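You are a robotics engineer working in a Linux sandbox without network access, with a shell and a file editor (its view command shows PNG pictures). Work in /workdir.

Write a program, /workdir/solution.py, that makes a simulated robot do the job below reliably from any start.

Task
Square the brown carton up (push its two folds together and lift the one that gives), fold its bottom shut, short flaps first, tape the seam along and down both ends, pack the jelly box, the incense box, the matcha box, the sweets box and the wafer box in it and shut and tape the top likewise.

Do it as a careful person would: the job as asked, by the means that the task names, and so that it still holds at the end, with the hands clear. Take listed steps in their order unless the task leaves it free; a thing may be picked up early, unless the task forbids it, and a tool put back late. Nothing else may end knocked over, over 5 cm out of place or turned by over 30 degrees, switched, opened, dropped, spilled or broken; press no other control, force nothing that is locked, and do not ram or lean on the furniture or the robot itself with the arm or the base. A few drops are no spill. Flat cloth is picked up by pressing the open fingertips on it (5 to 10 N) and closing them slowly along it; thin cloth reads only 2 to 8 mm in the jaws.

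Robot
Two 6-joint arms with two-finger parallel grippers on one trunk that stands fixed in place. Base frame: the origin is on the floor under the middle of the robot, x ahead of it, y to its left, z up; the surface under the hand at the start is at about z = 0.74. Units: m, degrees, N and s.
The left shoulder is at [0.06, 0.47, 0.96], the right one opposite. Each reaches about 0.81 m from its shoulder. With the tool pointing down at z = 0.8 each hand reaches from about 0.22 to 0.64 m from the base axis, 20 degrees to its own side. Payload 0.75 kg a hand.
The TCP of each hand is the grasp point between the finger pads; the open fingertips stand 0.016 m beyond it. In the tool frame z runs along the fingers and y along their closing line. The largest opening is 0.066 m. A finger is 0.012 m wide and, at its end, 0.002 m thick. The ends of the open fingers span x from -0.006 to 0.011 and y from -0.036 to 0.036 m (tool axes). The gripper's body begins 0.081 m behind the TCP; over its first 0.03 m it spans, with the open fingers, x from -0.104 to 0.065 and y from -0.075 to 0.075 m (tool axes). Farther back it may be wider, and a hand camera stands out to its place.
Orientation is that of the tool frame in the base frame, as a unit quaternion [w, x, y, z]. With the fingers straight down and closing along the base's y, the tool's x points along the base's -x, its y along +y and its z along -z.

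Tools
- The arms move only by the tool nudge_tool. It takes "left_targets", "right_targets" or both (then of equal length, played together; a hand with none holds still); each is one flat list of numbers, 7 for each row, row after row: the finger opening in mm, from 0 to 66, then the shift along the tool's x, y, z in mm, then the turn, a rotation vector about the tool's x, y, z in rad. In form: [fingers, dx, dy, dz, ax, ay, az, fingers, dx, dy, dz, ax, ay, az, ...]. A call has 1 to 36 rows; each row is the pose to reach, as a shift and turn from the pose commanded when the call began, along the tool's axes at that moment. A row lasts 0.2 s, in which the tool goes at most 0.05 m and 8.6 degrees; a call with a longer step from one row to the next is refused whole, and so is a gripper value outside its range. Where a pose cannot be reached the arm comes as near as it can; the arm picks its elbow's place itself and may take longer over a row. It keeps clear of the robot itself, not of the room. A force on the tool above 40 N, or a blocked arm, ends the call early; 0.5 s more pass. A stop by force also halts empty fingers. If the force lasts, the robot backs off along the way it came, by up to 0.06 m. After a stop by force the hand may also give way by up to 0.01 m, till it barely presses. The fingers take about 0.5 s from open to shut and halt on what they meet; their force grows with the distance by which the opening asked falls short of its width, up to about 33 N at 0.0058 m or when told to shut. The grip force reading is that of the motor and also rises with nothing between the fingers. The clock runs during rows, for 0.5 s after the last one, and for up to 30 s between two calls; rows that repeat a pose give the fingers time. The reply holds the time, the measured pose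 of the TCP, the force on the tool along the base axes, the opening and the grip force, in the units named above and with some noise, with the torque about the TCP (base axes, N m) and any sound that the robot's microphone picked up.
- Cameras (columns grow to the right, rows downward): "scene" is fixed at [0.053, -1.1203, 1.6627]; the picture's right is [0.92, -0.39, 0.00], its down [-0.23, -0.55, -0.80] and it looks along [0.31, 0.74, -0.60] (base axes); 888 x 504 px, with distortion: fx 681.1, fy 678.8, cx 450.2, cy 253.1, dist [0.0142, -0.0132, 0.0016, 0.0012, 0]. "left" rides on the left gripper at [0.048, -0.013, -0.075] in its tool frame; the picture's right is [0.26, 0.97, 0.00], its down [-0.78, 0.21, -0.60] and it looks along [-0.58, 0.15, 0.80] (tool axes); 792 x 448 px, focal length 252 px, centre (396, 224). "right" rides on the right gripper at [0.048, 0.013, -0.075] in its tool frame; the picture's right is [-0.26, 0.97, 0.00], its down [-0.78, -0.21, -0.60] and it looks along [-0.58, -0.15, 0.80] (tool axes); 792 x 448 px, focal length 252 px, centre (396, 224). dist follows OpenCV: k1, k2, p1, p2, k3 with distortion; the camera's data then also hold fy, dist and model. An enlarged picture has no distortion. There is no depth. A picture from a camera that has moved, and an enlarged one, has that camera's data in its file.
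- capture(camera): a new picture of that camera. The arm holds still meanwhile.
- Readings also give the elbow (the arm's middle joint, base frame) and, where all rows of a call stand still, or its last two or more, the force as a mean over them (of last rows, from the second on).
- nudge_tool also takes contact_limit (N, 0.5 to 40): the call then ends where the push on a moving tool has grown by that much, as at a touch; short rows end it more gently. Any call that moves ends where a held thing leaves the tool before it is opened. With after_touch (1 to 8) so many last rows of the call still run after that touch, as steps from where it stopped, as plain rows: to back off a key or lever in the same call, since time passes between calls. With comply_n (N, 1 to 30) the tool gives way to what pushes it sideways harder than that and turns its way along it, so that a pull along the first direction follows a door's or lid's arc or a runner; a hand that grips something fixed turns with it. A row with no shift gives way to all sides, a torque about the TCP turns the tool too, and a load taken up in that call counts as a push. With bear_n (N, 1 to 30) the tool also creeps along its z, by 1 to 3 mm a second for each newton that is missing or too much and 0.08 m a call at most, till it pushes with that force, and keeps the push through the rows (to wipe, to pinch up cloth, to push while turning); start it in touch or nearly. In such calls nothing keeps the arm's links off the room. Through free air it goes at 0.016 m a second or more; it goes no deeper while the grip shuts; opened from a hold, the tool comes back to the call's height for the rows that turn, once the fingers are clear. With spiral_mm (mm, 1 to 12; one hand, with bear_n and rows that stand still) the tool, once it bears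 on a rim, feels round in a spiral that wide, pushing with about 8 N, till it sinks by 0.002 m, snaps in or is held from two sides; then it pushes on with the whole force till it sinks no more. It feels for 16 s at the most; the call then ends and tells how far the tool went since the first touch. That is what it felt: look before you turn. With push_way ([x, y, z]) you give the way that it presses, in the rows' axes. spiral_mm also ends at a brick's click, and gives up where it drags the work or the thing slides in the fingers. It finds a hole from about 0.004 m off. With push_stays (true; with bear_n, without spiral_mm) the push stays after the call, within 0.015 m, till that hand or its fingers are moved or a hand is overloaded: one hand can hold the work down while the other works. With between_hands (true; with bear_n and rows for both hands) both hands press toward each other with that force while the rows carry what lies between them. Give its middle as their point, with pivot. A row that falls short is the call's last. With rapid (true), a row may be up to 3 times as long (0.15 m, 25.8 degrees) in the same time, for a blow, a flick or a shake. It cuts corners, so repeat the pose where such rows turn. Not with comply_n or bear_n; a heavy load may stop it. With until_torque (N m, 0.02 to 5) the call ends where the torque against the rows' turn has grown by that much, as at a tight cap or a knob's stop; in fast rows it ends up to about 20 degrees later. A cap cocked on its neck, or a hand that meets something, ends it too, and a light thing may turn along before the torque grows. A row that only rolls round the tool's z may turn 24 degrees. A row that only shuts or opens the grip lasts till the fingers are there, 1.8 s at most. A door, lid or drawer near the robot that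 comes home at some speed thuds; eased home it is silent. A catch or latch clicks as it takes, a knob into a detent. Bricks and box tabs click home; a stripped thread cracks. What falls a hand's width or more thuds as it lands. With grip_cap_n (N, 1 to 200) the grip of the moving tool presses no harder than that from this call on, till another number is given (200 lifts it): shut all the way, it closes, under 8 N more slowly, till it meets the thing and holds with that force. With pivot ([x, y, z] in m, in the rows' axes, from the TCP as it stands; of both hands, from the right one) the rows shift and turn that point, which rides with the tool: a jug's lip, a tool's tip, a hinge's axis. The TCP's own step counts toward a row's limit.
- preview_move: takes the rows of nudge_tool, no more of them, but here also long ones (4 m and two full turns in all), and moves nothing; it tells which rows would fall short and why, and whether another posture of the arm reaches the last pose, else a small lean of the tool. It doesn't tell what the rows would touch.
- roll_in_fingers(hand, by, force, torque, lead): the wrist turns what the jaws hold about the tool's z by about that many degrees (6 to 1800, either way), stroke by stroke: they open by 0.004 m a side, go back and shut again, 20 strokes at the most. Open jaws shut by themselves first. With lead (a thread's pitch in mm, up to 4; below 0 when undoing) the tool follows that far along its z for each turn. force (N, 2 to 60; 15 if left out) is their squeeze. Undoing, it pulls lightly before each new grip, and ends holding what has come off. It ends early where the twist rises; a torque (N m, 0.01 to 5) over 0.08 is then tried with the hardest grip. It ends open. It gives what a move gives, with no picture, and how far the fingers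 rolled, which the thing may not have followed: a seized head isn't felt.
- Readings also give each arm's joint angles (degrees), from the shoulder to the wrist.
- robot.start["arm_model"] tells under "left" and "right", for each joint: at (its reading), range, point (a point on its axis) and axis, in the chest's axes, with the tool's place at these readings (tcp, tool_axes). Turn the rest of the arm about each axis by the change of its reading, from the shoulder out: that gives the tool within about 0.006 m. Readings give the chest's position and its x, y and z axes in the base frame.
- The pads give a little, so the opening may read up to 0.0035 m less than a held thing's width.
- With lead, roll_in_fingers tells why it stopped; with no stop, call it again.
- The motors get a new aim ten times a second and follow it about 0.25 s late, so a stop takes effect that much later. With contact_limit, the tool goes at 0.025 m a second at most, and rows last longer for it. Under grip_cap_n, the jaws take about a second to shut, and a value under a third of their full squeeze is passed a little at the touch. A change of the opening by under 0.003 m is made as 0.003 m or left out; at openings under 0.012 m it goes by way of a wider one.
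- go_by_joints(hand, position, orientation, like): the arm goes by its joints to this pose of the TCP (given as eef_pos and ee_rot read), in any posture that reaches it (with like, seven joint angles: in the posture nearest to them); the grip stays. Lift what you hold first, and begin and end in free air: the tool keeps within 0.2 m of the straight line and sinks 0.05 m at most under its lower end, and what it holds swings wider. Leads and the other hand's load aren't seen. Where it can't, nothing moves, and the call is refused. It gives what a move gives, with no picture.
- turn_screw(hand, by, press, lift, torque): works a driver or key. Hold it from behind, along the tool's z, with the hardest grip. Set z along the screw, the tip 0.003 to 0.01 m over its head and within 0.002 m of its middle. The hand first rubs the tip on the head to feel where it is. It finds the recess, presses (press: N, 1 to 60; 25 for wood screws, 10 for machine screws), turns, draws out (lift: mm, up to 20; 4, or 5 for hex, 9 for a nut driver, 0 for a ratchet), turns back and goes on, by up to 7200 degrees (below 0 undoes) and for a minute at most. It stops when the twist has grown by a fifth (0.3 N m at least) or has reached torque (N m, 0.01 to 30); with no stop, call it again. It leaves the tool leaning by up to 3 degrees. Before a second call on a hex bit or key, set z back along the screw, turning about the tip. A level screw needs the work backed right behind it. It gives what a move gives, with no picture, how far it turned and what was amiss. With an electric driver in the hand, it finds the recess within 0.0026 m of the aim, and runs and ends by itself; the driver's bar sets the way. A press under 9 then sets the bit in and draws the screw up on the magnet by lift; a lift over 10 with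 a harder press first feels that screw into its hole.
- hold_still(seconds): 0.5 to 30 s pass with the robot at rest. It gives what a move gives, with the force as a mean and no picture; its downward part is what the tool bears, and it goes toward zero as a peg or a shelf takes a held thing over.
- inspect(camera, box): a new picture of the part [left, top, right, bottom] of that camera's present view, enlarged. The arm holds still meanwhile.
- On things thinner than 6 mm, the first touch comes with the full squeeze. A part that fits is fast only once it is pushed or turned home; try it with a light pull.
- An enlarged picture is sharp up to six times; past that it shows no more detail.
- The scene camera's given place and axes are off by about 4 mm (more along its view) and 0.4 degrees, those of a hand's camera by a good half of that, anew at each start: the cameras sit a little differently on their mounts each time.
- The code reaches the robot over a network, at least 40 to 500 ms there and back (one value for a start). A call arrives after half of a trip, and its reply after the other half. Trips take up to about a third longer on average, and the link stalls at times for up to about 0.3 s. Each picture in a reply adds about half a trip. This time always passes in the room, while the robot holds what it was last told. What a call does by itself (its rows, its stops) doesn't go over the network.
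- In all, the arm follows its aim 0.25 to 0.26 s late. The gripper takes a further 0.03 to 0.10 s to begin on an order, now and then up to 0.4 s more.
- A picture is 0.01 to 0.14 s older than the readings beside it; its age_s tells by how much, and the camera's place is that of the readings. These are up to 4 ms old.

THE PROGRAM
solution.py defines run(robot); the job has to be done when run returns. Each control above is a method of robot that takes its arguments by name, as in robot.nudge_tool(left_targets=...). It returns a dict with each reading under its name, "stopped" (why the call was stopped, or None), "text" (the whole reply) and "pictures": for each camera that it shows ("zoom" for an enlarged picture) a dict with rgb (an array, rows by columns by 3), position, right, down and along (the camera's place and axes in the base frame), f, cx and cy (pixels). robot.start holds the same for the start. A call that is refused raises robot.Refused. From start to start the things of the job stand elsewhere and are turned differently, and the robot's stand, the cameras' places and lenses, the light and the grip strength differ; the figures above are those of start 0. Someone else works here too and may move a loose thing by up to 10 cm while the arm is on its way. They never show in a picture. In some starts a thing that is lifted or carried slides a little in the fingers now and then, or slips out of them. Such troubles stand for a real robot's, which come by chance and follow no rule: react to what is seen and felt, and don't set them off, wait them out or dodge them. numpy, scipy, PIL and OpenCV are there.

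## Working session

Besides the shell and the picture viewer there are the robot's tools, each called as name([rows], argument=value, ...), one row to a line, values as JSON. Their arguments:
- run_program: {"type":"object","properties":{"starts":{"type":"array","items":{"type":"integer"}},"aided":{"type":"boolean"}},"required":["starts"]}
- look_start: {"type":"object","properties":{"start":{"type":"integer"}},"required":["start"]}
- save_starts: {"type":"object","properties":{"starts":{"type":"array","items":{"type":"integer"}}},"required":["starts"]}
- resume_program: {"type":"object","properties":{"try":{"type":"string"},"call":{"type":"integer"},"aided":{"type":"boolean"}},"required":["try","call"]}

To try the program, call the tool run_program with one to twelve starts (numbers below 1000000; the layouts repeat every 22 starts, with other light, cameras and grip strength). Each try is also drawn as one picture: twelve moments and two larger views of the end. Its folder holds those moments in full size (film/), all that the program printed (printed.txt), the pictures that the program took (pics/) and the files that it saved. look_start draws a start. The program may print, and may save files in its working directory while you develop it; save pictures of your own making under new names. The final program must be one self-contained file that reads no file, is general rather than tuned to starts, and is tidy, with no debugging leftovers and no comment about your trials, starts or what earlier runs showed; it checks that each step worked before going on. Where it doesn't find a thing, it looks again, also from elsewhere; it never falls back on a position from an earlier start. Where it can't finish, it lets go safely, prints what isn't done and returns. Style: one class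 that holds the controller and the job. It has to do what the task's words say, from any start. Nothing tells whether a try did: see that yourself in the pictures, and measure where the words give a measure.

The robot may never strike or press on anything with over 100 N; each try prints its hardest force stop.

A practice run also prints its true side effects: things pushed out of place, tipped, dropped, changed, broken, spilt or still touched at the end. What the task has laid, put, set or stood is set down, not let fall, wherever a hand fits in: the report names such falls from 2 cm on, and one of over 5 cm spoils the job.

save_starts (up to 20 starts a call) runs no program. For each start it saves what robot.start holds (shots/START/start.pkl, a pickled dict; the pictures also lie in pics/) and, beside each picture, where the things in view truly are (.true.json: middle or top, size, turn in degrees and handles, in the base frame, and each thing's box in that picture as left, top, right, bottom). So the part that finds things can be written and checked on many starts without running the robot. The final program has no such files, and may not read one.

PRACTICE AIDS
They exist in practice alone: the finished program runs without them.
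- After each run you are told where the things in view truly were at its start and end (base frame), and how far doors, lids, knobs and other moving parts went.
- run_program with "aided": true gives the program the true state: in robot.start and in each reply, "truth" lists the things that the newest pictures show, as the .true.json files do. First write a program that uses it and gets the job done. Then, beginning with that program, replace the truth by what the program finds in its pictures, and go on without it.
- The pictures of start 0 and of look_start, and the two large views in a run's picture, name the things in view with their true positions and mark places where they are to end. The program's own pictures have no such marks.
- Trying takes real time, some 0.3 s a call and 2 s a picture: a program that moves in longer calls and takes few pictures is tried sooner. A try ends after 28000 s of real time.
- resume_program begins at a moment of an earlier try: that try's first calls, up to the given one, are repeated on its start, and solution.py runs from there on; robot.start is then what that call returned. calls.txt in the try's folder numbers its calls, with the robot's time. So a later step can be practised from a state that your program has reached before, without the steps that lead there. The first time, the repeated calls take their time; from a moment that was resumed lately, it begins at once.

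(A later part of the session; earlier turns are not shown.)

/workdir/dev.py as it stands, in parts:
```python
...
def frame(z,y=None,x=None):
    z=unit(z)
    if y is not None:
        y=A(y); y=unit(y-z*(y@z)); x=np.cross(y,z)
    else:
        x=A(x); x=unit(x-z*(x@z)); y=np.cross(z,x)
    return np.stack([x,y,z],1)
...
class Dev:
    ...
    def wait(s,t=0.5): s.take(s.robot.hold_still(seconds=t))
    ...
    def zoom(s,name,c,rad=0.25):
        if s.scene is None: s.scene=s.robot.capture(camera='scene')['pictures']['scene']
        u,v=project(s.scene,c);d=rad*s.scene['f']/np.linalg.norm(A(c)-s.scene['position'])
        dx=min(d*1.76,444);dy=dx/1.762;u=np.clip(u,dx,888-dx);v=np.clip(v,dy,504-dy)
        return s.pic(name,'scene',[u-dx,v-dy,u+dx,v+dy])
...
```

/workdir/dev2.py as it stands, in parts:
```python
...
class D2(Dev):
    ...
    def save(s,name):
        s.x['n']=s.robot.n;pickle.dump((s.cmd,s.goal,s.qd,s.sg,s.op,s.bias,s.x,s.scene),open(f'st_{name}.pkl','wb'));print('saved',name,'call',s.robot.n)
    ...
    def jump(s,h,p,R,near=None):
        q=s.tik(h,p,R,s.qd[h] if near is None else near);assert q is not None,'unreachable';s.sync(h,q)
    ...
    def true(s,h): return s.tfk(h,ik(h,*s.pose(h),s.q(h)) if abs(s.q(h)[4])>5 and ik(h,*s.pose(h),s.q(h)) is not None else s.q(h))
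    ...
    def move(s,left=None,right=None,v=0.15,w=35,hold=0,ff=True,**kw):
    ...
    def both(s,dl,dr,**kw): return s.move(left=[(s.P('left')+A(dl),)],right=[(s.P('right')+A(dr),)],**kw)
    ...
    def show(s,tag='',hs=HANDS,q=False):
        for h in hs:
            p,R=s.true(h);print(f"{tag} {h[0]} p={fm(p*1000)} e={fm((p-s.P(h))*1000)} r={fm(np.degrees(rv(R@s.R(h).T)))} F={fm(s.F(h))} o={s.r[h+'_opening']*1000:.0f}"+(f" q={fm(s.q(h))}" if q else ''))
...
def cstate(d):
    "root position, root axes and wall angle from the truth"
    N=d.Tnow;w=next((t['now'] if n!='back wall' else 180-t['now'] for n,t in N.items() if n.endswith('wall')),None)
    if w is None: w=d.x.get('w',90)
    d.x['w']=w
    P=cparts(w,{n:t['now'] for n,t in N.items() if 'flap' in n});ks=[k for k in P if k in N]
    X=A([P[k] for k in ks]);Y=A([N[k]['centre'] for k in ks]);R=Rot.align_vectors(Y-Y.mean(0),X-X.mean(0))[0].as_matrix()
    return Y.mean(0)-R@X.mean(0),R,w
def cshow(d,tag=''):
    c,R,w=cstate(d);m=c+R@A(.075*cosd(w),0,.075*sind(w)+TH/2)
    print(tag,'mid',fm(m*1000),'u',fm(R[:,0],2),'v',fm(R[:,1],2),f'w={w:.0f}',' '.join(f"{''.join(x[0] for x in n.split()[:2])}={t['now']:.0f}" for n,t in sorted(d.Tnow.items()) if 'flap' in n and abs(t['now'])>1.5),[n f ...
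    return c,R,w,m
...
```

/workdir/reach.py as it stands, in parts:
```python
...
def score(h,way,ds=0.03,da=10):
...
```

```bash
cd /workdir; ./vw 2 700
```

```text
/workdir/runs/055_start8 2
```

View /workdir/v/a.png

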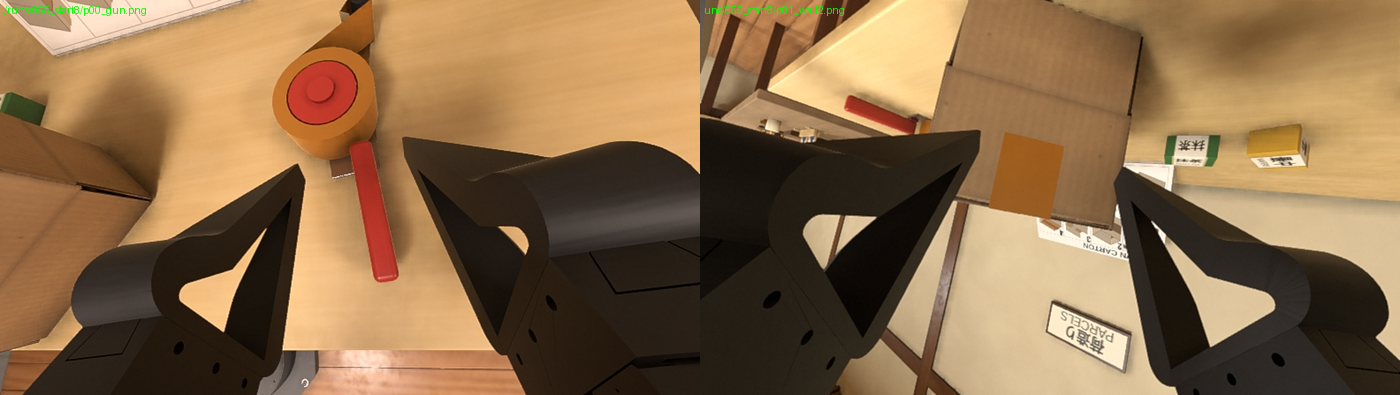

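```bash
cd /workdir; cat > flipw.py <<'E'
from reach import *
def S(s,m,yaw,t,press,cam,roll=0):
    "cam=+1: camera up at the start"
    u=Rz(yaw)[:,0];up=-Z if abs(roll)>179 else Z;o=s*u
    G=Rax(u,roll)@frame(-up*cosd(t)-o*sind(t),x=cam*(Z*sind(t)-o*cosd(t)*(up@Z)))
    return m+o*(0.1135-press+0.005*cosd(t))-G[:,2]*0.016-G[:,0]*0.003,G,66
def flipway(s,m,yaw,m1,t0,cam,sg,t1=60,pr=0.01):
    K=np.linspace(0,1,6)
    return [S(s,m,yaw,t0,-0.03,cam)]+[S(s,m+(m1-m)*k+0.02*Z*(k>0),yaw+(-90-yaw)*k,t0,pr,cam) for k in K]+[S(s,m1+0.07*Z,-90,90,pr,cam,sg*r) for r in range(0,181,30)]+[S(s,A(*m1[:2],z),-90,t1,pr,cam,sg*180) for z in(0.85,0.806)]
if __name__=='__main__':
  m=A(.408,-.134,.8515);m1=A(.37,-.01,.8515)
  for h,s in(('left',-1),('right',1)):
    for cam in(1,-1):
        for sg in(1,-1):
            print(h,cam,sg,end=': ')
            for t0 in(35,45,55,70,80):
                w=flipway(s,m,-40,m1,t0,cam,sg);a=score(h,[x[:2] for x in w[:8]],0.01,4);b=score(h,[x[:2] for x in w],0.01,4);print(t0,f'{a[0]:.0f}{a[2]}/{b[0]:.0f}{b[2]}',end=' | ')
            print()
E
python3 flipw.py
```

```text
left 1 1: 35 -50jump/-50jump | 45 -50jump/-50jump | 55 -50jump/-50jump | 70 -50jump/-50jump | 80 -50jump/-50jump | 
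left 1 -1: 35 -50jump/-50jump | 45 -50jump/-50jump | 55 -50jump/-50jump | 70 -50jump/-50jump | 80 -50jump/-50jump | 
left -1 1: 35 18sing/-50jump | 45 2sing/-50jump | 55 9sing/9sing | 70 22keep/20lo6 | 80 3keep/3keep | 
left -1 -1: 35 18sing/18sing | 45 2sing/2sing | 55 9sing/-50jump | 70 22keep/-50jump | 80 3keep/-50jump | 
right 1 1: 35 11far/11far | 45 4far/4far | 55 -99None/-99None | 70 -99None/-99None | 80 -99None/-99None | 
right 1 -1: 35 11far/4lo5 | 45 4far/-5lo5 | 55 -99None/-99None | 70 -99None/-99None | 80 -99None/-99None | 
right -1 1: 35 12far/5lo5 | 45 5far/-5lo5 | 55 -99None/-99None | 70 -99None/-99None | 80 -99None/-99None | 
right -1 -1: 35 12far/12far | 45 5far/5far | 55 -99None/-99None | 70 -99None/-99None | 80 -99None/-99None | 
```

```bash
cd /workdir; cat > solution.py <<'E'
import sys;sys.path.insert(0,'/workdir')
from flipw import *
def run(robot):
    d=D2(robot,state='055:taped');d.wait()
    c,R,w,m=cshow(d);u,v,n=R.T;yaw=np.degrees(np.arctan2(u[1],u[0]))
    m=m-0.015*Z;m1=A(0.37,-0.01,m[2])
    way={h:flipway(s,m,yaw,m1,35,-1,-1,50) for h,s in(('left',-1),('right',1))}
    d.rel('left',0.08*Z)
    for h in way: d.op[h]=66;d.jump(h,way[h][0][0]+0.1*Z,way[h][0][1],near=score(h,way[h],.01,4)[1])
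    def mv(a,b,tag,**k): d.move(left=way['left'][a:b],right=way['right'][a:b],**k);cshow(d,tag);d.show()
    mv(0,1,'by');mv(1,2,'grip',v=0.04);mv(2,7,'Q',v=0.06,w=15);mv(7,8,'up',v=0.05,w=20);mv(8,11,'90',w=30);d.zoom('half',m1,0.25);mv(11,14,'180',w=30);mv(14,16,'down',v=0.05,w=20)
    d.both(A(0,0.03,0.0),A(0,-0.03,0.0),v=0.05);d.both(A(0,0.03,0.1),A(0,-0.03,0.1));cshow(d);d.zoom('flipped',m1,0.25);d.save('flipped')
E
```

```text
(no output)
```

resume_program(try="055_start8", call=174, aided=true)

```text
start 8: the program ran to its end; ended at 415 s after 15 calls; force stops 1, the hardest at 46 N; side effects: none; picture: runs/056_start8/film.png
truly, at the start (base frame, m): brown carton middle [0.426, -0.128, 0.742], turned -98.0 degrees; jelly box middle [0.347, 0.07, 0.756], turned -83.0 degrees; brown carton inside top [0.382, -0.122, 0.818], turned -98.0 degrees; incense box middle [0.429, 0.1, 0.754], turned -92.0 degrees; matcha box middle [0.618, 0.038, 0.759], turned 87.0 degrees; sweets box middle [0.495, 0.241, 0.756], turned -131.0 degrees; wafer box middle [0.618, 0.15, 0.758], turned 24.0 degrees; brown carton left bottom flap middle [0.347, -0.081, 0.748], turned to 0.0 degrees (shut 90.0, open 0.0); brown carton front bottom flap middle [0.338, -0.116, 0.742], turned to 0.0 degrees (shut 90.0, open 0.0); brown carton left wall middle [0.431, -0.094, 0.748], turned to 2.0 degrees (shut 90.0, open 0.0); brown carton back bottom flap middle [0.316, -0.264, 0.751], turned to 0.0 degrees (shut 90.0, open 0.0); brown carton back wall middle [0.404, -0.277, 0.751], turned to 178.0 degrees (shut 90.0, open 0.0); brown carton right bottom flap middle [0.315, -0.299, 0.744], turned to -0.0 degrees (shut 90.0, open 0.0); brown carton left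 top flap middle [0.515, -0.106, 0.748], turned to 0.0 degrees (shut 90.0, open 0.0); brown carton front top flap middle [0.514, -0.141, 0.742], turned to 0.0 degrees (shut 90.0, open 0.0); brown carton right wall middle [0.399, -0.312, 0.744], turned to 2.0 degrees (shut 90.0, open 0.0)
truly, at the end (base frame, m): brown carton middle [0.546, -0.011, 0.792], turned -90.0 degrees; jelly box middle [0.332, 0.251, 0.756], turned -90.0 degrees; incense box middle [0.412, 0.27, 0.754], turned -90.0 degrees; matcha box middle [0.625, 0.04, 0.759], turned 88.0 degrees; wafer box middle [0.618, 0.15, 0.758], turned 24.0 degrees; brown carton left top flap middle [0.47, 0.1, 0.877], turned to 1.5 degrees (shut 90.0, open 0.0); brown carton right top flap middle [0.469, -0.122, 0.877], turned to 1.4 degrees (shut 90.0, open 0.0); brown carton right wall middle [0.469, -0.123, 0.792], turned to 89.8 degrees (shut 90.0, open 0.0); brown carton left wall middle [0.47, 0.101, 0.792], turned to 89.8 degrees (shut 90.0, open 0.0); brown carton back top flap middle [0.393, -0.011, 0.881], turned to 0.4 degrees (shut 90.0, open 0.0); brown carton back wall middle [0.393, -0.011, 0.792], turned to 90.2 degrees (shut 90.0, open 0.0); brown carton right bottom flap middle [0.469, -0.084, 0.746], turned to 89.9 degrees (shut 90.0, open 0.0); brown carton left bottom flap middle [0.47, 0.063, 0.746], turned to 89.9 degrees (shut 90.0, open 0.0); brown carton front top flap middle [0.543, -0.011, 0.881], turned to 5.4 degrees (shut 90.0, open 0.0); brown carton back bottom flap middle [0.431, -0.011, 0.742], turned to 90.2 degrees (shut 90.0, open 0.0); brown carton front bottom flap middle [0.508, -0.011, 0.742], turned to 90.1 degrees (shut 90.0, open 0.0)
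truly, parts that move: brown carton left bottom flap turns from 90 (shut) to 0 (open) degrees: 0 at the start, 0 to 90 on the way, 89.9 at the end; brown carton front bottom flap turns from 90 (shut) to 0 (open) degrees: 0 at the start, 0 to 90.2 on the way, 90.1 at the end; brown carton left wall turns from 90 (shut) to 0 (open) degrees: 2 at the start, 2 to 89.8 on the way, 89.8 at the end; brown carton back bottom flap turns from 90 (shut) to 0 (open) degrees: 0 at the start, 0 to 90.3 on the way, 90.2 at the end; brown carton back wall turns from 90 (shut) to 0 (open) degrees: 178 at the start, 90.2 to 178 on the way, 90.2 at the end; brown carton right bottom flap turns from 90 (shut) to 0 (open) degrees: -0 at the start, -0 to 90 on the way, 89.9 at the end; brown carton left top flap turns from 90 (shut) to 0 (open) degrees: 0 at the start, 0 to 1.5 on the way, 1.5 at the end; brown carton front top flap turns from 90 (shut) to 0 (open) degrees: 0 at the start, 0 to 5.4 on the way, 5.4 at the end
 mid 408,-134,866 u 0.77,-0.64,0.00 v 0.00,-0.00,-1.00 w=90 bb=90 fb=90 ft=4 lb=90 rb=90 
by mid 408,-134,866 u 0.77,-0.64,-0.00 v 0.00,0.00,-1.00 w=90 bb=90 fb=90 ft=4 lb=90 rb=90 
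 l p=291,-37,870 e=1,-2,3 r=-0,0,0 F=1,-4,5 o=66
 r p=527,-233,870 e=0,0,3 r=0,-0,0 F=6,2,4 o=66
grip mid 411,-136,866 u 0.76,-0.65,-0.00 v 0.00,0.00,-1.00 w=90 bb=90 fb=90 ft=4 lb=90 rb=90 
 l p=313,-60,862 e=-8,1,-4 r=1,0,-0 F=-13,23,1 o=66
 r p=503,-218,862 e=7,-11,-4 r=-1,-1,-1 F=28,0,-2 o=66
Q mid 290,-14,864 u 0.03,-1.00,-0.00 v 0.04,0.00,-1.00 w=90 bb=90 fb=90 lb=90 rb=90 
 l p=372,112,881 e=2,8,-5 r=1,-0,-1 F=-10,16,-0 o=66
 r p=375,-134,881 e=5,-10,-6 r=-1,-1,1 F=13,-3,-3 o=66
up mid 290,-11,883 u 0.00,-1.00,-0.00 v 0.02,0.00,-1.00 w=90 bb=90 fb=90 lb=90 rb=90 
 l p=378,120,922 e=8,11,-2 r=1,0,1 F=-6,18,4 o=66
 r p=377,-140,922 e=7,-10,-3 r=-0,0,-1 F=-6,-17,5 o=66
90 mid 334,-12,1002 u 0.00,-1.00,-0.01 v -0.98,-0.00,-0.18 w=90 bb=90 fb=90 lb=90 rb=90 
 l p=381,120,920 e=8,10,-1 r=0,0,1 F=-8,17,6 o=66
 r p=381,-139,921 e=8,-10,-1 r=0,0,-2 F=-8,-17,5 o=66
180 mid 461,-12,963 u -0.01,-1.00,-0.00 v -0.18,-0.00,0.98 w=90 bb=90 lb=90 rb=90 
 l p=379,118,917 e=9,9,-1 r=-0,0,2 F=5,10,1 o=66
 r p=379,-138,918 e=9,-9,-1 r=0,0,-2 F=4,-10,-0 o=66
   ! heard: thud
   ! stopped in row 15 (right hand): the force on the tool passed its limit at 46 N (the readings are from after the stop); the commanded pose is now the measured one
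down mid 470,-11,792 u -0.00,-1.00,-0.00 v 0.00,-0.00,1.00 w=90 bb=90 lb=90 rb=90 
 l p=385,121,840 e=0,0,0 r=0,0,0 F=0,1,-3 o=66
 r p=384,-140,841 e=0,0,0 r=0,0,0 F=-2,-2,1 o=66
 mid 470,-11,792 u -0.00,-1.00,-0.00 v 0.00,-0.00,1.00 w=90 ft=5 lb=90 rb=90 
saved flipped call 189
```

```bash
cd /workdir; ./vw 2 700
```

```text
/workdir/runs/056_start8 2
```

View /workdir/v/a.png

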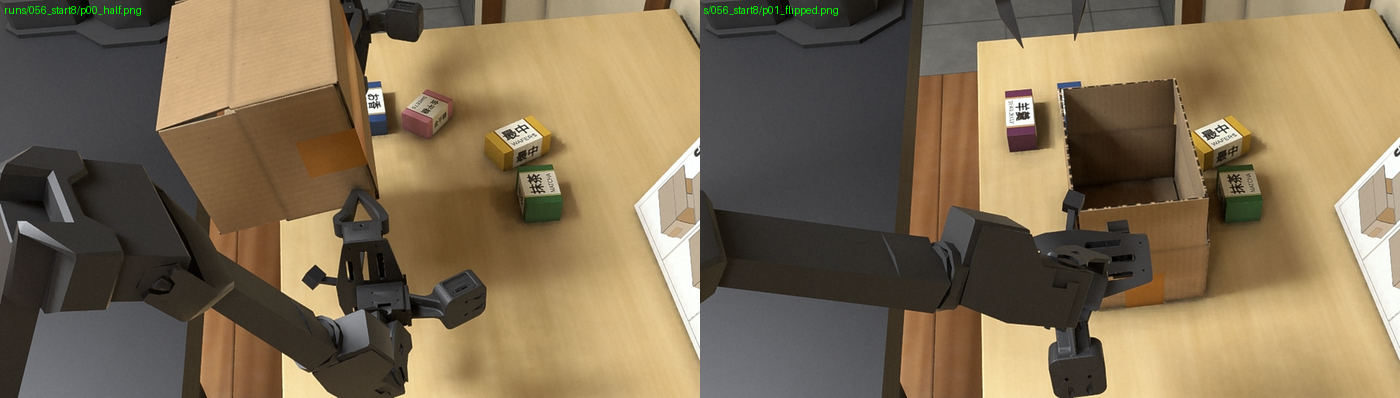

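```bash
cd /workdir; cat > solution.py <<'E'
import sys;sys.path.insert(0,'/workdir')
from flipw import *
def run(robot):
    d=D2(robot,state='055:taped');d.wait()
    c,R,w,m=cshow(d);u,v,n=R.T;yaw=np.degrees(np.arctan2(u[1],u[0]))
    m=m-0.015*Z;m1=A(0.37,-0.01,m[2])
    way={h:flipway(s,m,yaw,m1,35,-1,-1,50) for h,s in(('left',-1),('right',1))}
    d.rel('left',0.08*Z)
    for h in way: d.op[h]=66;d.jump(h,way[h][0][0]+0.1*Z,way[h][0][1],near=score(h,way[h],.01,4)[1])
    def sh(tag):
        c,R,w=cstate(d);m=c+R@A(0,0,.07675);s=f'{tag} C {fm(m*1000)} yaw {np.degrees(np.arctan2(R[1,0],R[0,0])):.1f} v {fm(R[:,1],2)}'
        for h in HANDS:
            p,G=d.true(h);s+=' | '+' '.join(fm((R.T@(p+G@A(.003,k*.035,.016)-m)*1000)[[0,2,1]]) for k in(1,-1))
        print(s)
    def mv(a,b,tag,**k): d.move(left=way['left'][a:b],right=way['right'][a:b],**k);sh(tag)
    mv(0,1,'by');mv(1,2,'grip',v=0.04);d.save('grip');d.pic('gl','left');d.pic('gr','right');d.wait(2);sh('wait')
    d.both(0.015*Z,0.015*Z,v=0.04);sh('lift');d.wait(2);sh('wait');d.zoom('lift',m,0.2)
    for k in range(2,7): mv(k,k+1,k,v=0.06,w=15)
E
```

```text
(no output)
```

resume_program(try="055_start8", call=174, aided=true)

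```text
start 8: the program ran to its end; ended at 407 s after 17 calls; force stops 0; side effects: gift carton right is still touched; gift carton left is still touched; picture: runs/057_start8/film.png
truly, at the start (base frame, m): brown carton middle [0.426, -0.128, 0.742], turned -98.0 degrees; jelly box middle [0.347, 0.07, 0.756], turned -83.0 degrees; brown carton inside top [0.382, -0.122, 0.818], turned -98.0 degrees; incense box middle [0.429, 0.1, 0.754], turned -92.0 degrees; matcha box middle [0.618, 0.038, 0.759], turned 87.0 degrees; sweets box middle [0.495, 0.241, 0.756], turned -131.0 degrees; wafer box middle [0.618, 0.15, 0.758], turned 24.0 degrees; brown carton left bottom flap middle [0.347, -0.081, 0.748], turned to 0.0 degrees (shut 90.0, open 0.0); brown carton front bottom flap middle [0.338, -0.116, 0.742], turned to 0.0 degrees (shut 90.0, open 0.0); brown carton left wall middle [0.431, -0.094, 0.748], turned to 2.0 degrees (shut 90.0, open 0.0); brown carton back bottom flap middle [0.316, -0.264, 0.751], turned to 0.0 degrees (shut 90.0, open 0.0); brown carton back wall middle [0.404, -0.277, 0.751], turned to 178.0 degrees (shut 90.0, open 0.0); brown carton right bottom flap middle [0.315, -0.299, 0.744], turned to -0.0 degrees (shut 90.0, open 0.0); brown carton left top flap middle [0.515, -0.106, 0.748], turned to 0.0 degrees (shut 90.0, open 0.0); brown carton front top flap middle [0.514, -0.141, 0.742], turned to 0.0 degrees (shut 90.0, open 0.0); brown carton right wall middle [0.399, -0.312, 0.744], turned to 2.0 degrees (shut 90.0, open 0.0)
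truly, at the end (base frame, m): brown carton middle [0.215, -0.015, 0.861], turned -88.0 degrees; jelly box middle [0.332, 0.251, 0.756], turned -90.0 degrees; brown carton inside top [0.29, -0.013, 0.908], turned -88.0 degrees; incense box middle [0.412, 0.27, 0.754], turned -90.0 degrees; matcha box middle [0.625, 0.04, 0.759], turned 88.0 degrees; sweets box middle [0.495, 0.241, 0.756], turned -131.0 degrees; wafer box middle [0.618, 0.15, 0.758], turned 24.0 degrees; brown carton right wall middle [0.295, -0.125, 0.864], turned to 89.8 degrees (shut 90.0, open 0.0); brown carton left wall middle [0.289, 0.099, 0.864], turned to 89.8 degrees (shut 90.0, open 0.0); brown carton right bottom flap middle [0.292, -0.087, 0.911], turned to 89.9 degrees (shut 90.0, open 0.0); brown carton left bottom flap middle [0.288, 0.06, 0.91], turned to 89.9 degrees (shut 90.0, open 0.0); brown carton back wall middle [0.369, -0.011, 0.867], turned to 90.2 degrees (shut 90.0, open 0.0); brown carton right top flap middle [0.298, -0.125, 0.779], turned to -0.0 degrees (shut 90.0, open 0.0); brown carton left top flap middle [0.292, 0.098, 0.779], turned to 0.1 degrees (shut 90.0, open 0.0); brown carton back bottom flap middle [0.329, -0.012, 0.916], turned to 90.2 degrees (shut 90.0, open 0.0); brown carton back top flap middle [0.372, -0.011, 0.778], turned to 0.7 degrees (shut 90.0, open 0.0)
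truly, parts that move: brown carton left bottom flap turns from 90 (shut) to 0 (open) degrees: 0 at the start, 0 to 90 on the way, 89.9 at the end; brown carton front bottom flap turns from 90 (shut) to 0 (open) degrees: 0 at the start, 0 to 90.1 on the way, 90.1 at the end; brown carton left wall turns from 90 (shut) to 0 (open) degrees: 2 at the start, 2 to 89.8 on the way, 89.8 at the end; brown carton back bottom flap turns from 90 (shut) to 0 (open) degrees: 0 at the start, 0 to 90.3 on the way, 90.2 at the end; brown carton back wall turns from 90 (shut) to 0 (open) degrees: 178 at the start, 90.2 to 178 on the way, 90.2 at the end; brown carton right bottom flap turns from 90 (shut) to 0 (open) degrees: -0 at the start, -0 to 90 on the way, 89.9 at the end; brown carton left top flap turns from 90 (shut) to 0 (open) degrees: 0 at the start, 0 to 0.1 on the way, 0.1 at the end; brown carton front top flap turns from 90 (shut) to 0 (open) degrees: 0 at the start, 0 to 4.3 on the way, 4.3 at the end
 mid 408,-134,866 u 0.77,-0.64,0.00 v 0.00,-0.00,-1.00 w=90 bb=90 fb=90 ft=4 lb=90 
by C 408,-134,866 yaw -40.1 v 0.00,0.00,-1.00 | -146,34,12 -146,-36,11 | 148,-35,11 147,35,11
grip C 410,-135,866 yaw -40.3 v 0.00,0.00,-1.00 | -117,30,19 -117,-40,19 | 117,-39,19 118,31,20
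saved grip call 180
wait C 411,-136,866 yaw -40.6 v 0.00,0.00,-1.00 | -117,29,18 -117,-41,19 | 117,-39,19 118,31,20
lift C 410,-135,866 yaw -40.6 v 0.00,0.00,-1.00 | -117,30,11 -117,-40,12 | 117,-39,5 118,31,6
wait C 411,-136,866 yaw -40.7 v 0.00,0.00,-1.00 | -117,30,9 -117,-40,10 | 117,-38,3 118,32,4
2 C 382,-132,866 yaw -50.3 v 0.00,0.00,-1.00 | -117,60,4 -117,-10,4 | 117,-8,-0 118,62,0
3 C 350,-116,866 yaw -59.6 v 0.01,-0.00,-1.00 | -116,88,4 -118,18,4 | 117,17,1 117,87,1
4 C 322,-89,867 yaw -69.0 v 0.01,-0.00,-1.00 | -116,108,4 -118,38,4 | 117,35,3 118,105,3
5 C 301,-54,864 yaw -78.4 v 0.04,-0.00,-1.00 | -116,119,4 -118,49,1 | 116,45,1 118,115,4
6 C 292,-14,864 yaw -88.4 v 0.04,-0.00,-1.00 | -116,119,1 -119,49,-1 | 116,46,1 117,116,3
```

```bash
cd /workdir; ./vw 2 700
```

```text
/workdir/runs/057_start8 3
```

View /workdir/v/a.png

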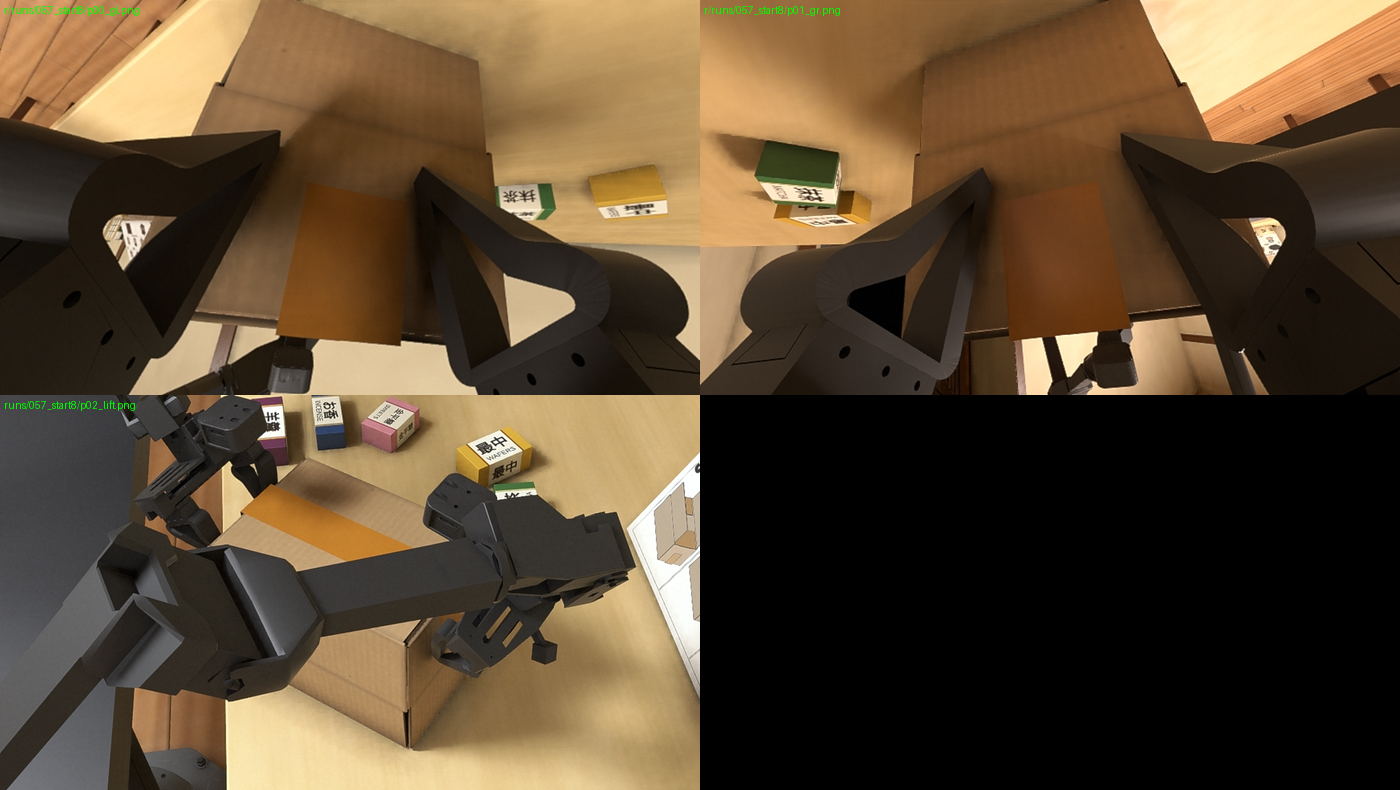

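```bash
cd /workdir
cat > solution.py <<'E'
import sys;sys.path.insert(0,'/workdir')
from flipw import *
def run(robot):
    d=D2(robot,state='055:taped');d.wait()
    c,R,w,m=cshow(d);u,v,n=R.T;yaw=np.degrees(np.arctan2(u[1],u[0]))
    m=m-0.015*Z;m1=A(0.37,-0.01,m[2])
    def C(s,m,yaw,press,t=55):
        Q=Rz(yaw);o=Q@A(s,-s,0)/2**.5;G=frame(-Z*cosd(t)-o*sind(t),x=o*cosd(t)-Z*sind(t))
        return m+Q@A(s*.1135,-s*.0785,0)-o*(0.033+press-0.005*cosd(t))-G[:,2]*0.016-G[:,0]*0.003,G,66
    way={h:[C(s,m,yaw,-0.055)]+[C(s,m+(m1-m)*k,yaw+(-90-yaw)*k,0.004) for k in np.linspace(0,1,6)]+[C(s,m1,-90,-0.055)] for h,s in(('left',-1),('right',1))}
    d.rel('left',0.08*Z)
    for h in way: d.op[h]=66;sc=score(h,way[h],.01,4);print(sc);d.jump(h,way[h][0][0]+0.1*Z,way[h][0][1],near=sc[1])
    def mv(a,b,tag,**k): d.move(left=way['left'][a:b],right=way['right'][a:b],**k);return cshow(d,tag)
    mv(0,1,'by');mv(1,2,'grip',v=0.05);mv(2,7,'Q',v=0.06,w=15);d.show();c,R,w,m=mv(7,8,'off');d.both(0.1*Z,0.1*Z);d.save('Q')
    yaw=np.degrees(np.arctan2(R[1,0],R[0,0]))
    for cam,T in((-1,(90,80,70,60)),(1,(75,65,55))):
        for h,s in(('left',-1),('right',1)):
            wy=[S(s,m,yaw,t,-0.02,cam) for t in T];d.jump(h,wy[0][0]+0.08*Z,wy[0][1],near=score(h,wy)[1])
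        for t in T:
            b=lambda pr,z,**k:d.move(left=[S(-1,m+z*Z,yaw,t,pr,cam)],right=[S(1,m+z*Z,yaw,t,pr,cam)],**k)
            b(-0.015,0);b(0.01,0,v=0.04);b(0.01,0.02,v=0.04);z0=cstate(d)[0][2];d.wait(2);c,R,w=cstate(d);print(cam,t,f'lift {z0*1000-866.5:.0f} {c[2]*1000-866.5:.0f}',fm(R[:,1],2),fm(d.F('left')),fm(d.F('right')))
            b(0.01,0,v=0.04);b(-0.015,0,v=0.05)
        d.both(0.1*Z,0.1*Z)
E
```

```text
(no output)
```

resume_program(try="055_start8", call=174, aided=true)

```text
start 8: the program ran to its end; ended at 486 s after 57 calls; force stops 0; side effects: none; picture: runs/058_start8/film.png
truly, at the start (base frame, m): brown carton middle [0.426, -0.128, 0.742], turned -98.0 degrees; jelly box middle [0.347, 0.07, 0.756], turned -83.0 degrees; brown carton inside top [0.382, -0.122, 0.818], turned -98.0 degrees; incense box middle [0.429, 0.1, 0.754], turned -92.0 degrees; matcha box middle [0.618, 0.038, 0.759], turned 87.0 degrees; sweets box middle [0.495, 0.241, 0.756], turned -131.0 degrees; wafer box middle [0.618, 0.15, 0.758], turned 24.0 degrees; brown carton left bottom flap middle [0.347, -0.081, 0.748], turned to 0.0 degrees (shut 90.0, open 0.0); brown carton front bottom flap middle [0.338, -0.116, 0.742], turned to 0.0 degrees (shut 90.0, open 0.0); brown carton left wall middle [0.431, -0.094, 0.748], turned to 2.0 degrees (shut 90.0, open 0.0); brown carton back bottom flap middle [0.316, -0.264, 0.751], turned to 0.0 degrees (shut 90.0, open 0.0); brown carton back wall middle [0.404, -0.277, 0.751], turned to 178.0 degrees (shut 90.0, open 0.0); brown carton right bottom flap middle [0.315, -0.299, 0.744], turned to -0.0 degrees (shut 90.0, open 0.0); brown carton left top flap middle [0.515,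 -0.106, 0.748], turned to 0.0 degrees (shut 90.0, open 0.0); brown carton front top flap middle [0.514, -0.141, 0.742], turned to 0.0 degrees (shut 90.0, open 0.0); brown carton right wall middle [0.399, -0.312, 0.744], turned to 2.0 degrees (shut 90.0, open 0.0)
truly, at the end (base frame, m): brown carton middle [0.309, -0.013, 0.866], turned -89.0 degrees; jelly box middle [0.332, 0.251, 0.756], turned -90.0 degrees; brown carton inside top [0.386, -0.011, 0.911], turned -89.0 degrees; incense box middle [0.412, 0.27, 0.754], turned -90.0 degrees; matcha box middle [0.625, 0.04, 0.759], turned 88.0 degrees; sweets box middle [0.495, 0.241, 0.756], turned -131.0 degrees; wafer box middle [0.618, 0.15, 0.758], turned 24.0 degrees; brown carton right bottom flap middle [0.388, -0.085, 0.913], turned to 89.8 degrees (shut 90.0, open 0.0); brown carton left bottom flap middle [0.384, 0.062, 0.913], turned to 89.8 degrees (shut 90.0, open 0.0); brown carton right wall middle [0.389, -0.123, 0.866], turned to 89.8 degrees (shut 90.0, open 0.0); brown carton left wall middle [0.384, 0.1, 0.866], turned to 89.8 degrees (shut 90.0, open 0.0); brown carton front bottom flap middle [0.347, -0.012, 0.917], turned to 90.0 degrees (shut 90.0, open 0.0); brown carton back bottom flap middle [0.425, -0.011, 0.917], turned to 90.2 degrees (shut 90.0, open 0.0); brown carton right top flap middle [0.389, -0.123, 0.782], turned to 0.0 degrees (shut 90.0, open 0.0); brown carton left top flap middle [0.384, 0.1, 0.782], turned to 0.1 degrees (shut 90.0, open 0.0); brown carton back wall middle [0.463, -0.01, 0.866], turned to 90.2 degrees (shut 90.0, open 0.0)
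truly, parts that move: brown carton left bottom flap turns from 90 (shut) to 0 (open) degrees: 0 at the start, 0 to 90 on the way, 89.8 at the end; brown carton front bottom flap turns from 90 (shut) to 0 (open) degrees: 0 at the start, 0 to 90.1 on the way, 90 at the end; brown carton left wall turns from 90 (shut) to 0 (open) degrees: 2 at the start, 2 to 89.8 on the way, 89.8 at the end; brown carton back bottom flap turns from 90 (shut) to 0 (open) degrees: 0 at the start, 0 to 90.3 on the way, 90.2 at the end; brown carton back wall turns from 90 (shut) to 0 (open) degrees: 178 at the start, 90.2 to 178 on the way, 90.2 at the end; brown carton right bottom flap turns from 90 (shut) to 0 (open) degrees: -0 at the start, -0 to 90 on the way, 89.8 at the end; brown carton left top flap turns from 90 (shut) to 0 (open) degrees: 0 at the start, 0 to 0.1 on the way, 0.1 at the end; brown carton front top flap turns from 90 (shut) to 0 (open) degrees: 0 at the start, 0 to 4.3 on the way, 4.3 at the end
 mid 408,-134,866 u 0.77,-0.64,0.00 v 0.00,-0.00,-1.00 w=90 bb=90 fb=90 ft=4 lb=90 
(np.float64(10.878279588121629), array([  42.7384,   28.3257,  108.3363,   94.921 ,   33.5546, -123.4122]), 'hi2')
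(np.float64(13.802425683827725), array([   0.5126,   28.5405,  107.9182, -118.4125,  -68.1957,   47.7029]), 'keep')
by mid 408,-134,866 u 0.77,-0.64,-0.00 v 0.00,0.00,-1.00 w=90 bb=90 fb=90 lb=90 rb=90 
grip mid 408,-137,866 u 0.77,-0.64,0.00 v 0.00,0.00,-1.00 w=90 bb=90 fb=90 lb=90 rb=90 
Q mid 371,-11,867 u 0.03,-1.00,0.00 v 0.00,-0.00,-1.00 w=90 bb=90 fb=90 lb=90 rb=90 
 l p=435,92,864 e=3,4,1 r=0,-0,0 F=-18,12,2 o=66
 r p=307,-110,861 e=-0,-3,-2 r=-0,0,0 F=-4,-11,4 o=66
off mid 371,-10,866 u 0.02,-1.00,-0.00 v 0.00,0.00,-1.00 w=90 bb=90 fb=90 lb=90 rb=90 
saved Q call 183
-1 90 lift 13 13 -0.01,-0.00,-1.00 7,14,-10 7,-16,-10
-1 80 lift 12 13 0.00,-0.00,-1.00 7,12,-9 9,-12,-10
-1 70 lift -0 -0 0.00,0.00,-1.00 4,14,-8 3,-16,-7
-1 60 lift -0 -0 0.00,0.00,-1.00 -2,15,-8 0,-16,-7
1 75 lift 13 13 0.00,-0.00,-1.00 9,12,-9 10,-12,-9
1 65 lift -0 -0 0.00,0.00,-1.00 2,16,-8 0,-16,-8
1 55 lift -0 -0 0.00,0.00,-1.00 -4,16,-7 -1,-15,-8
```

```bash
cd /workdir
cat >> flipw.py <<'E'
def C(s,m,yaw,press,t=55):
    Q=Rz(yaw);o=Q@A(s,-s,0)/2**.5;G=frame(-Z*cosd(t)-o*sind(t),x=o*cosd(t)-Z*sind(t))
    return m+Q@A(s*.1135,-s*.0785,0)-o*(0.033+press-0.005*cosd(t))-G[:,2]*0.016-G[:,0]*0.003,G,66
HS=(('left',-1),('right',1))
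def yawof(R): return np.degrees(np.arctan2(R[1,0],R[0,0]))
def enter(d,way,up=0.1):
    for h in way:
        sc=score(h,way[h],.01,4);print(h,f'{sc[0]:.0f}',sc[2],end='; ');d.op[h]=way[h][0][2];d.jump(h,way[h][0][0]+up*Z,way[h][0][1],near=sc[1])
def mv(d,way,a,b,tag=None,**k):
    d.move(**{h:way[h][a:b] for h in way},**k)
    if tag: return cshow(d,tag)
def cage(d,m,yaw,m1,y1,t=55):
    way={h:[C(s,m,yaw,-0.055,t)]+[C(s,m+(m1-m)*k,yaw+(y1-yaw)*k,0.004,t) for k in np.linspace(0,1,6)]+[C(s,m1,y1,-0.055,t)] for h,s in HS}
    enter(d,way);mv(d,way,0,1);mv(d,way,1,2,v=0.05);mv(d,way,2,7,v=0.06,w=15);mv(d,way,7,8,v=0.08);d.both(0.1*Z,0.1*Z);return cshow(d,'caged')
E
cat > solution.py <<'E'
import sys;sys.path.insert(0,'/workdir')
from flipw import *
def run(robot):
    d=D2(robot,state='055:taped');d.wait()
    c,R,w,m=cshow(d);d.rel('left',0.08*Z);m=m-0.015*Z
    c,R,w,m=cage(d,m,yawof(R),A(0.37,-0.09,m[2]),-90);yaw=yawof(R);g=A(m[0],m[1],0.832);hi=A(0.37,-0.05,0.955);e=A(0.37,0,0.829)
    for sg in(1,-1):
        way={h:[S(s,g,yaw,79,-0.02,1),S(s,g,yaw,79,0.01,1),S(s,g+0.04*Z,yaw,85,0.01,1)]+[S(s,hi,-90,90,0.01,1,sg*r) for r in range(0,181,30)]+[S(s,e+z*Z,-90,82,p,1,sg*180) for z,p in((0.04,0.01),(0,0.01),(0,-0.02))] for h,s in HS}
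        if min(score(h,way[h])[0] for h in way)>5: break
    enter(d,way);mv(d,way,0,1);mv(d,way,1,2,'grip',v=0.04);mv(d,way,2,4,'up',v=0.06);mv(d,way,4,10,'rolled',w=35);mv(d,way,10,12,'down',v=0.06);d.show();mv(d,way,12,13,v=0.04)
    d.both(0.15*Z,0.15*Z);c,R,w,m=cshow(d,'flipped');d.save('flipped');u=R[:,0];n=np.cross(Z,u)
    def tip(o,half,hz,a,G,r=0.055): return m+o*half+hz*Z+r*(Z*cosd(a)+o*sind(a))-0.008*(o*cosd(a)-Z*sind(a))-G[:,2]*0.014,G,0
    way={h:[tip(s*u,0.11,0.0465,a,frame(-Z*cosd(10)-s*u*sind(10),x=-s*u)) for a in(-18,0,25,50,70,40,10)] for h,s in HS}
    enter(d,way,0.06);mv(d,way,0,1);mv(d,way,1,5,'short',v=0.05);d.wait(2);mv(d,way,5,7,v=0.08);d.both(0.07*Z-0.05*u,0.07*Z+0.05*u);c,R,w,m=cshow(d,'rest');u=R[:,0];n=np.cross(Z,u)
    way={h:[tip(-s*n,0.075,0.0505,a,frame(-Z*cosd(32)-s*u*sind(32),x=-s*u)) for a in(-18,0,25,50,70,40,10)] for h,s in HS}
    enter(d,way,0.06);mv(d,way,0,1);d.zoom('in',m,0.25);mv(d,way,1,5,'long',v=0.05);d.wait(2);mv(d,way,5,7,v=0.08);d.both(0.08*Z-0.1*u,0.08*Z+0.15*u);cshow(d,'rest');d.zoom('open',m,0.25);d.save('open')
E
```

```text
(no output)
```

resume_program(try="055_start8", call=174, aided=true)

```text
start 8: the program crashed; ended at 392 s after 6 calls; force stops 0; side effects: gift carton is still touched; gift carton right is still touched; gift carton back is still touched; gift carton left is still touched; picture: runs/059_start8/film.png
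truly, at the start (base frame, m): brown carton middle [0.426, -0.128, 0.742], turned -98.0 degrees; jelly box middle [0.347, 0.07, 0.756], turned -83.0 degrees; brown carton inside top [0.382, -0.122, 0.818], turned -98.0 degrees; incense box middle [0.429, 0.1, 0.754], turned -92.0 degrees; matcha box middle [0.618, 0.038, 0.759], turned 87.0 degrees; sweets box middle [0.495, 0.241, 0.756], turned -131.0 degrees; wafer box middle [0.618, 0.15, 0.758], turned 24.0 degrees; brown carton left bottom flap middle [0.347, -0.081, 0.748], turned to 0.0 degrees (shut 90.0, open 0.0); brown carton front bottom flap middle [0.338, -0.116, 0.742], turned to 0.0 degrees (shut 90.0, open 0.0); brown carton left wall middle [0.431, -0.094, 0.748], turned to 2.0 degrees (shut 90.0, open 0.0); brown carton back bottom flap middle [0.316, -0.264, 0.751], turned to 0.0 degrees (shut 90.0, open 0.0); brown carton back wall middle [0.404, -0.277, 0.751], turned to 178.0 degrees (shut 90.0, open 0.0); brown carton right bottom flap middle [0.315, -0.299, 0.744], turned to -0.0 degrees (shut 90.0, open 0.0); brown carton left top flap middle [0.515, -0.106, 0.748], turned to 0.0 degrees (shut 90.0, open 0.0); brown carton front top flap middle [0.514, -0.141, 0.742], turned to 0.0 degrees (shut 90.0, open 0.0); brown carton right wall middle [0.399, -0.312, 0.744], turned to 2.0 degrees (shut 90.0, open 0.0)
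truly, at the end (base frame, m): brown carton middle [0.359, -0.196, 0.866], turned -40.0 degrees; jelly box middle [0.332, 0.251, 0.756], turned -90.0 degrees; brown carton inside top [0.408, -0.137, 0.911], turned -40.0 degrees; incense box middle [0.412, 0.27, 0.754], turned -90.0 degrees; matcha box middle [0.625, 0.04, 0.759], turned 88.0 degrees; sweets box middle [0.495, 0.241, 0.756], turned -131.0 degrees; wafer box middle [0.618, 0.15, 0.758], turned 24.0 degrees; brown carton left wall middle [0.322, -0.065, 0.866], turned to 89.8 degrees (shut 90.0, open 0.0); brown carton right wall middle [0.494, -0.208, 0.866], turned to 89.8 degrees (shut 90.0, open 0.0); brown carton left bottom flap middle [0.351, -0.09, 0.913], turned to 90.0 degrees (shut 90.0, open 0.0); brown carton right bottom flap middle [0.464, -0.184, 0.913], turned to 90.0 degrees (shut 90.0, open 0.0); brown carton back wall middle [0.457, -0.078, 0.866], turned to 90.2 degrees (shut 90.0, open 0.0); brown carton right top flap middle [0.494, -0.208, 0.781], turned to 0.0 degrees (shut 90.0, open 0.0); brown carton left top flap middle [0.322, -0.065, 0.781], turned to 0.1 degrees (shut 90.0, open 0.0); brown carton back bottom flap middle [0.432, -0.107, 0.917], turned to 90.3 degrees (shut 90.0, open 0.0); brown carton front bottom flap middle [0.383, -0.166, 0.917], turned to 90.1 degrees (shut 90.0, open 0.0)
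truly, parts that move: brown carton left bottom flap turns from 90 (shut) to 0 (open) degrees: 0 at the start, 0 to 90 on the way, 90 at the end; brown carton front bottom flap turns from 90 (shut) to 0 (open) degrees: 0 at the start, 0 to 90.1 on the way, 90.1 at the end; brown carton left wall turns from 90 (shut) to 0 (open) degrees: 2 at the start, 2 to 89.8 on the way, 89.8 at the end; brown carton back bottom flap turns from 90 (shut) to 0 (open) degrees: 0 at the start, 0 to 90.3 on the way, 90.3 at the end; brown carton back wall turns from 90 (shut) to 0 (open) degrees: 178 at the start, 90.2 to 178 on the way, 90.2 at the end; brown carton right bottom flap turns from 90 (shut) to 0 (open) degrees: -0 at the start, -0 to 90 on the way, 90 at the end; brown carton left top flap turns from 90 (shut) to 0 (open) degrees: 0 at the start, 0 to 0.1 on the way, 0.1 at the end; brown carton front top flap turns from 90 (shut) to 0 (open) degrees: 0 at the start, 0 to 4.3 on the way, 4.3 at the end
 mid 408,-134,866 u 0.77,-0.64,0.00 v 0.00,-0.00,-1.00 w=90 bb=90 fb=90 ft=4 lb=90 
left -90 far; right 14 keep; Traceback (most recent call last):
  File "<frozen runpy>", line 203, in _run_module_as_main
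  File "<frozen runpy>", line 88, in _run_code
  File "solution.py", line 6, in run
    c,R,w,m=cage(d,m,yawof(R),A(0.37,-0.09,m[2]),-90);yaw=yawof(R);g=A(m[0],m[1],0.832);hi=A(0.37,-0.05,0.955);e=A(0.37,0,0.829)
            ~~~~^^^^^^^^^^^^^^^^^^^^^^^^^^^^^^^^^^^^^
  File "/workdir/flipw.py", line 32, in cage
    enter(d,way);mv(d,way,0,1);mv(d,way,1,2,v=0.05);mv(d,way,2,7,v=0.06,w=15);mv(d,way,7,8,v=0.08);d.both(0.1*Z,0.1*Z);return cshow(d,'caged')
                                                    ~~^^^^^^^^^^^^^^^^^^^^^^^
  File "/workdir/flipw.py", line 28, in mv
    d.move(**{h:way[h][a:b] for h in way},**k)
    ~~~~~~^^^^^^^^^^^^^^^^^^^^^^^^^^^^^^^^^^^^
  File "/workdir/dev2.py", line 58, in move
    assert q1 is not None and np.abs(q1-q).max()<75,f'unreachable {h} {g[0]} {q} {q1} {ik_all(h,*g)}'
           ^^^^^^^^^^^^^^^^^^^^^^^^^^^^^^^^^^^^^^^^
AssertionError: unreachable left [0.4324 0.0074 0.863 ] [  35.5057   66.1577   33.2762   53.5657   91.9106 -101.6963] None [array([  35.3959,   68.5851,   28.3928,   54.0407,   93.7827, -101.2404]), array([  35.3959,   68.5851,   28.3928, -125.9593,  -93.7827,   78.7596])]
```

```bash
cd /workdir; ./vw 2 700
```

```text
/workdir/runs/059_start8 1
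```

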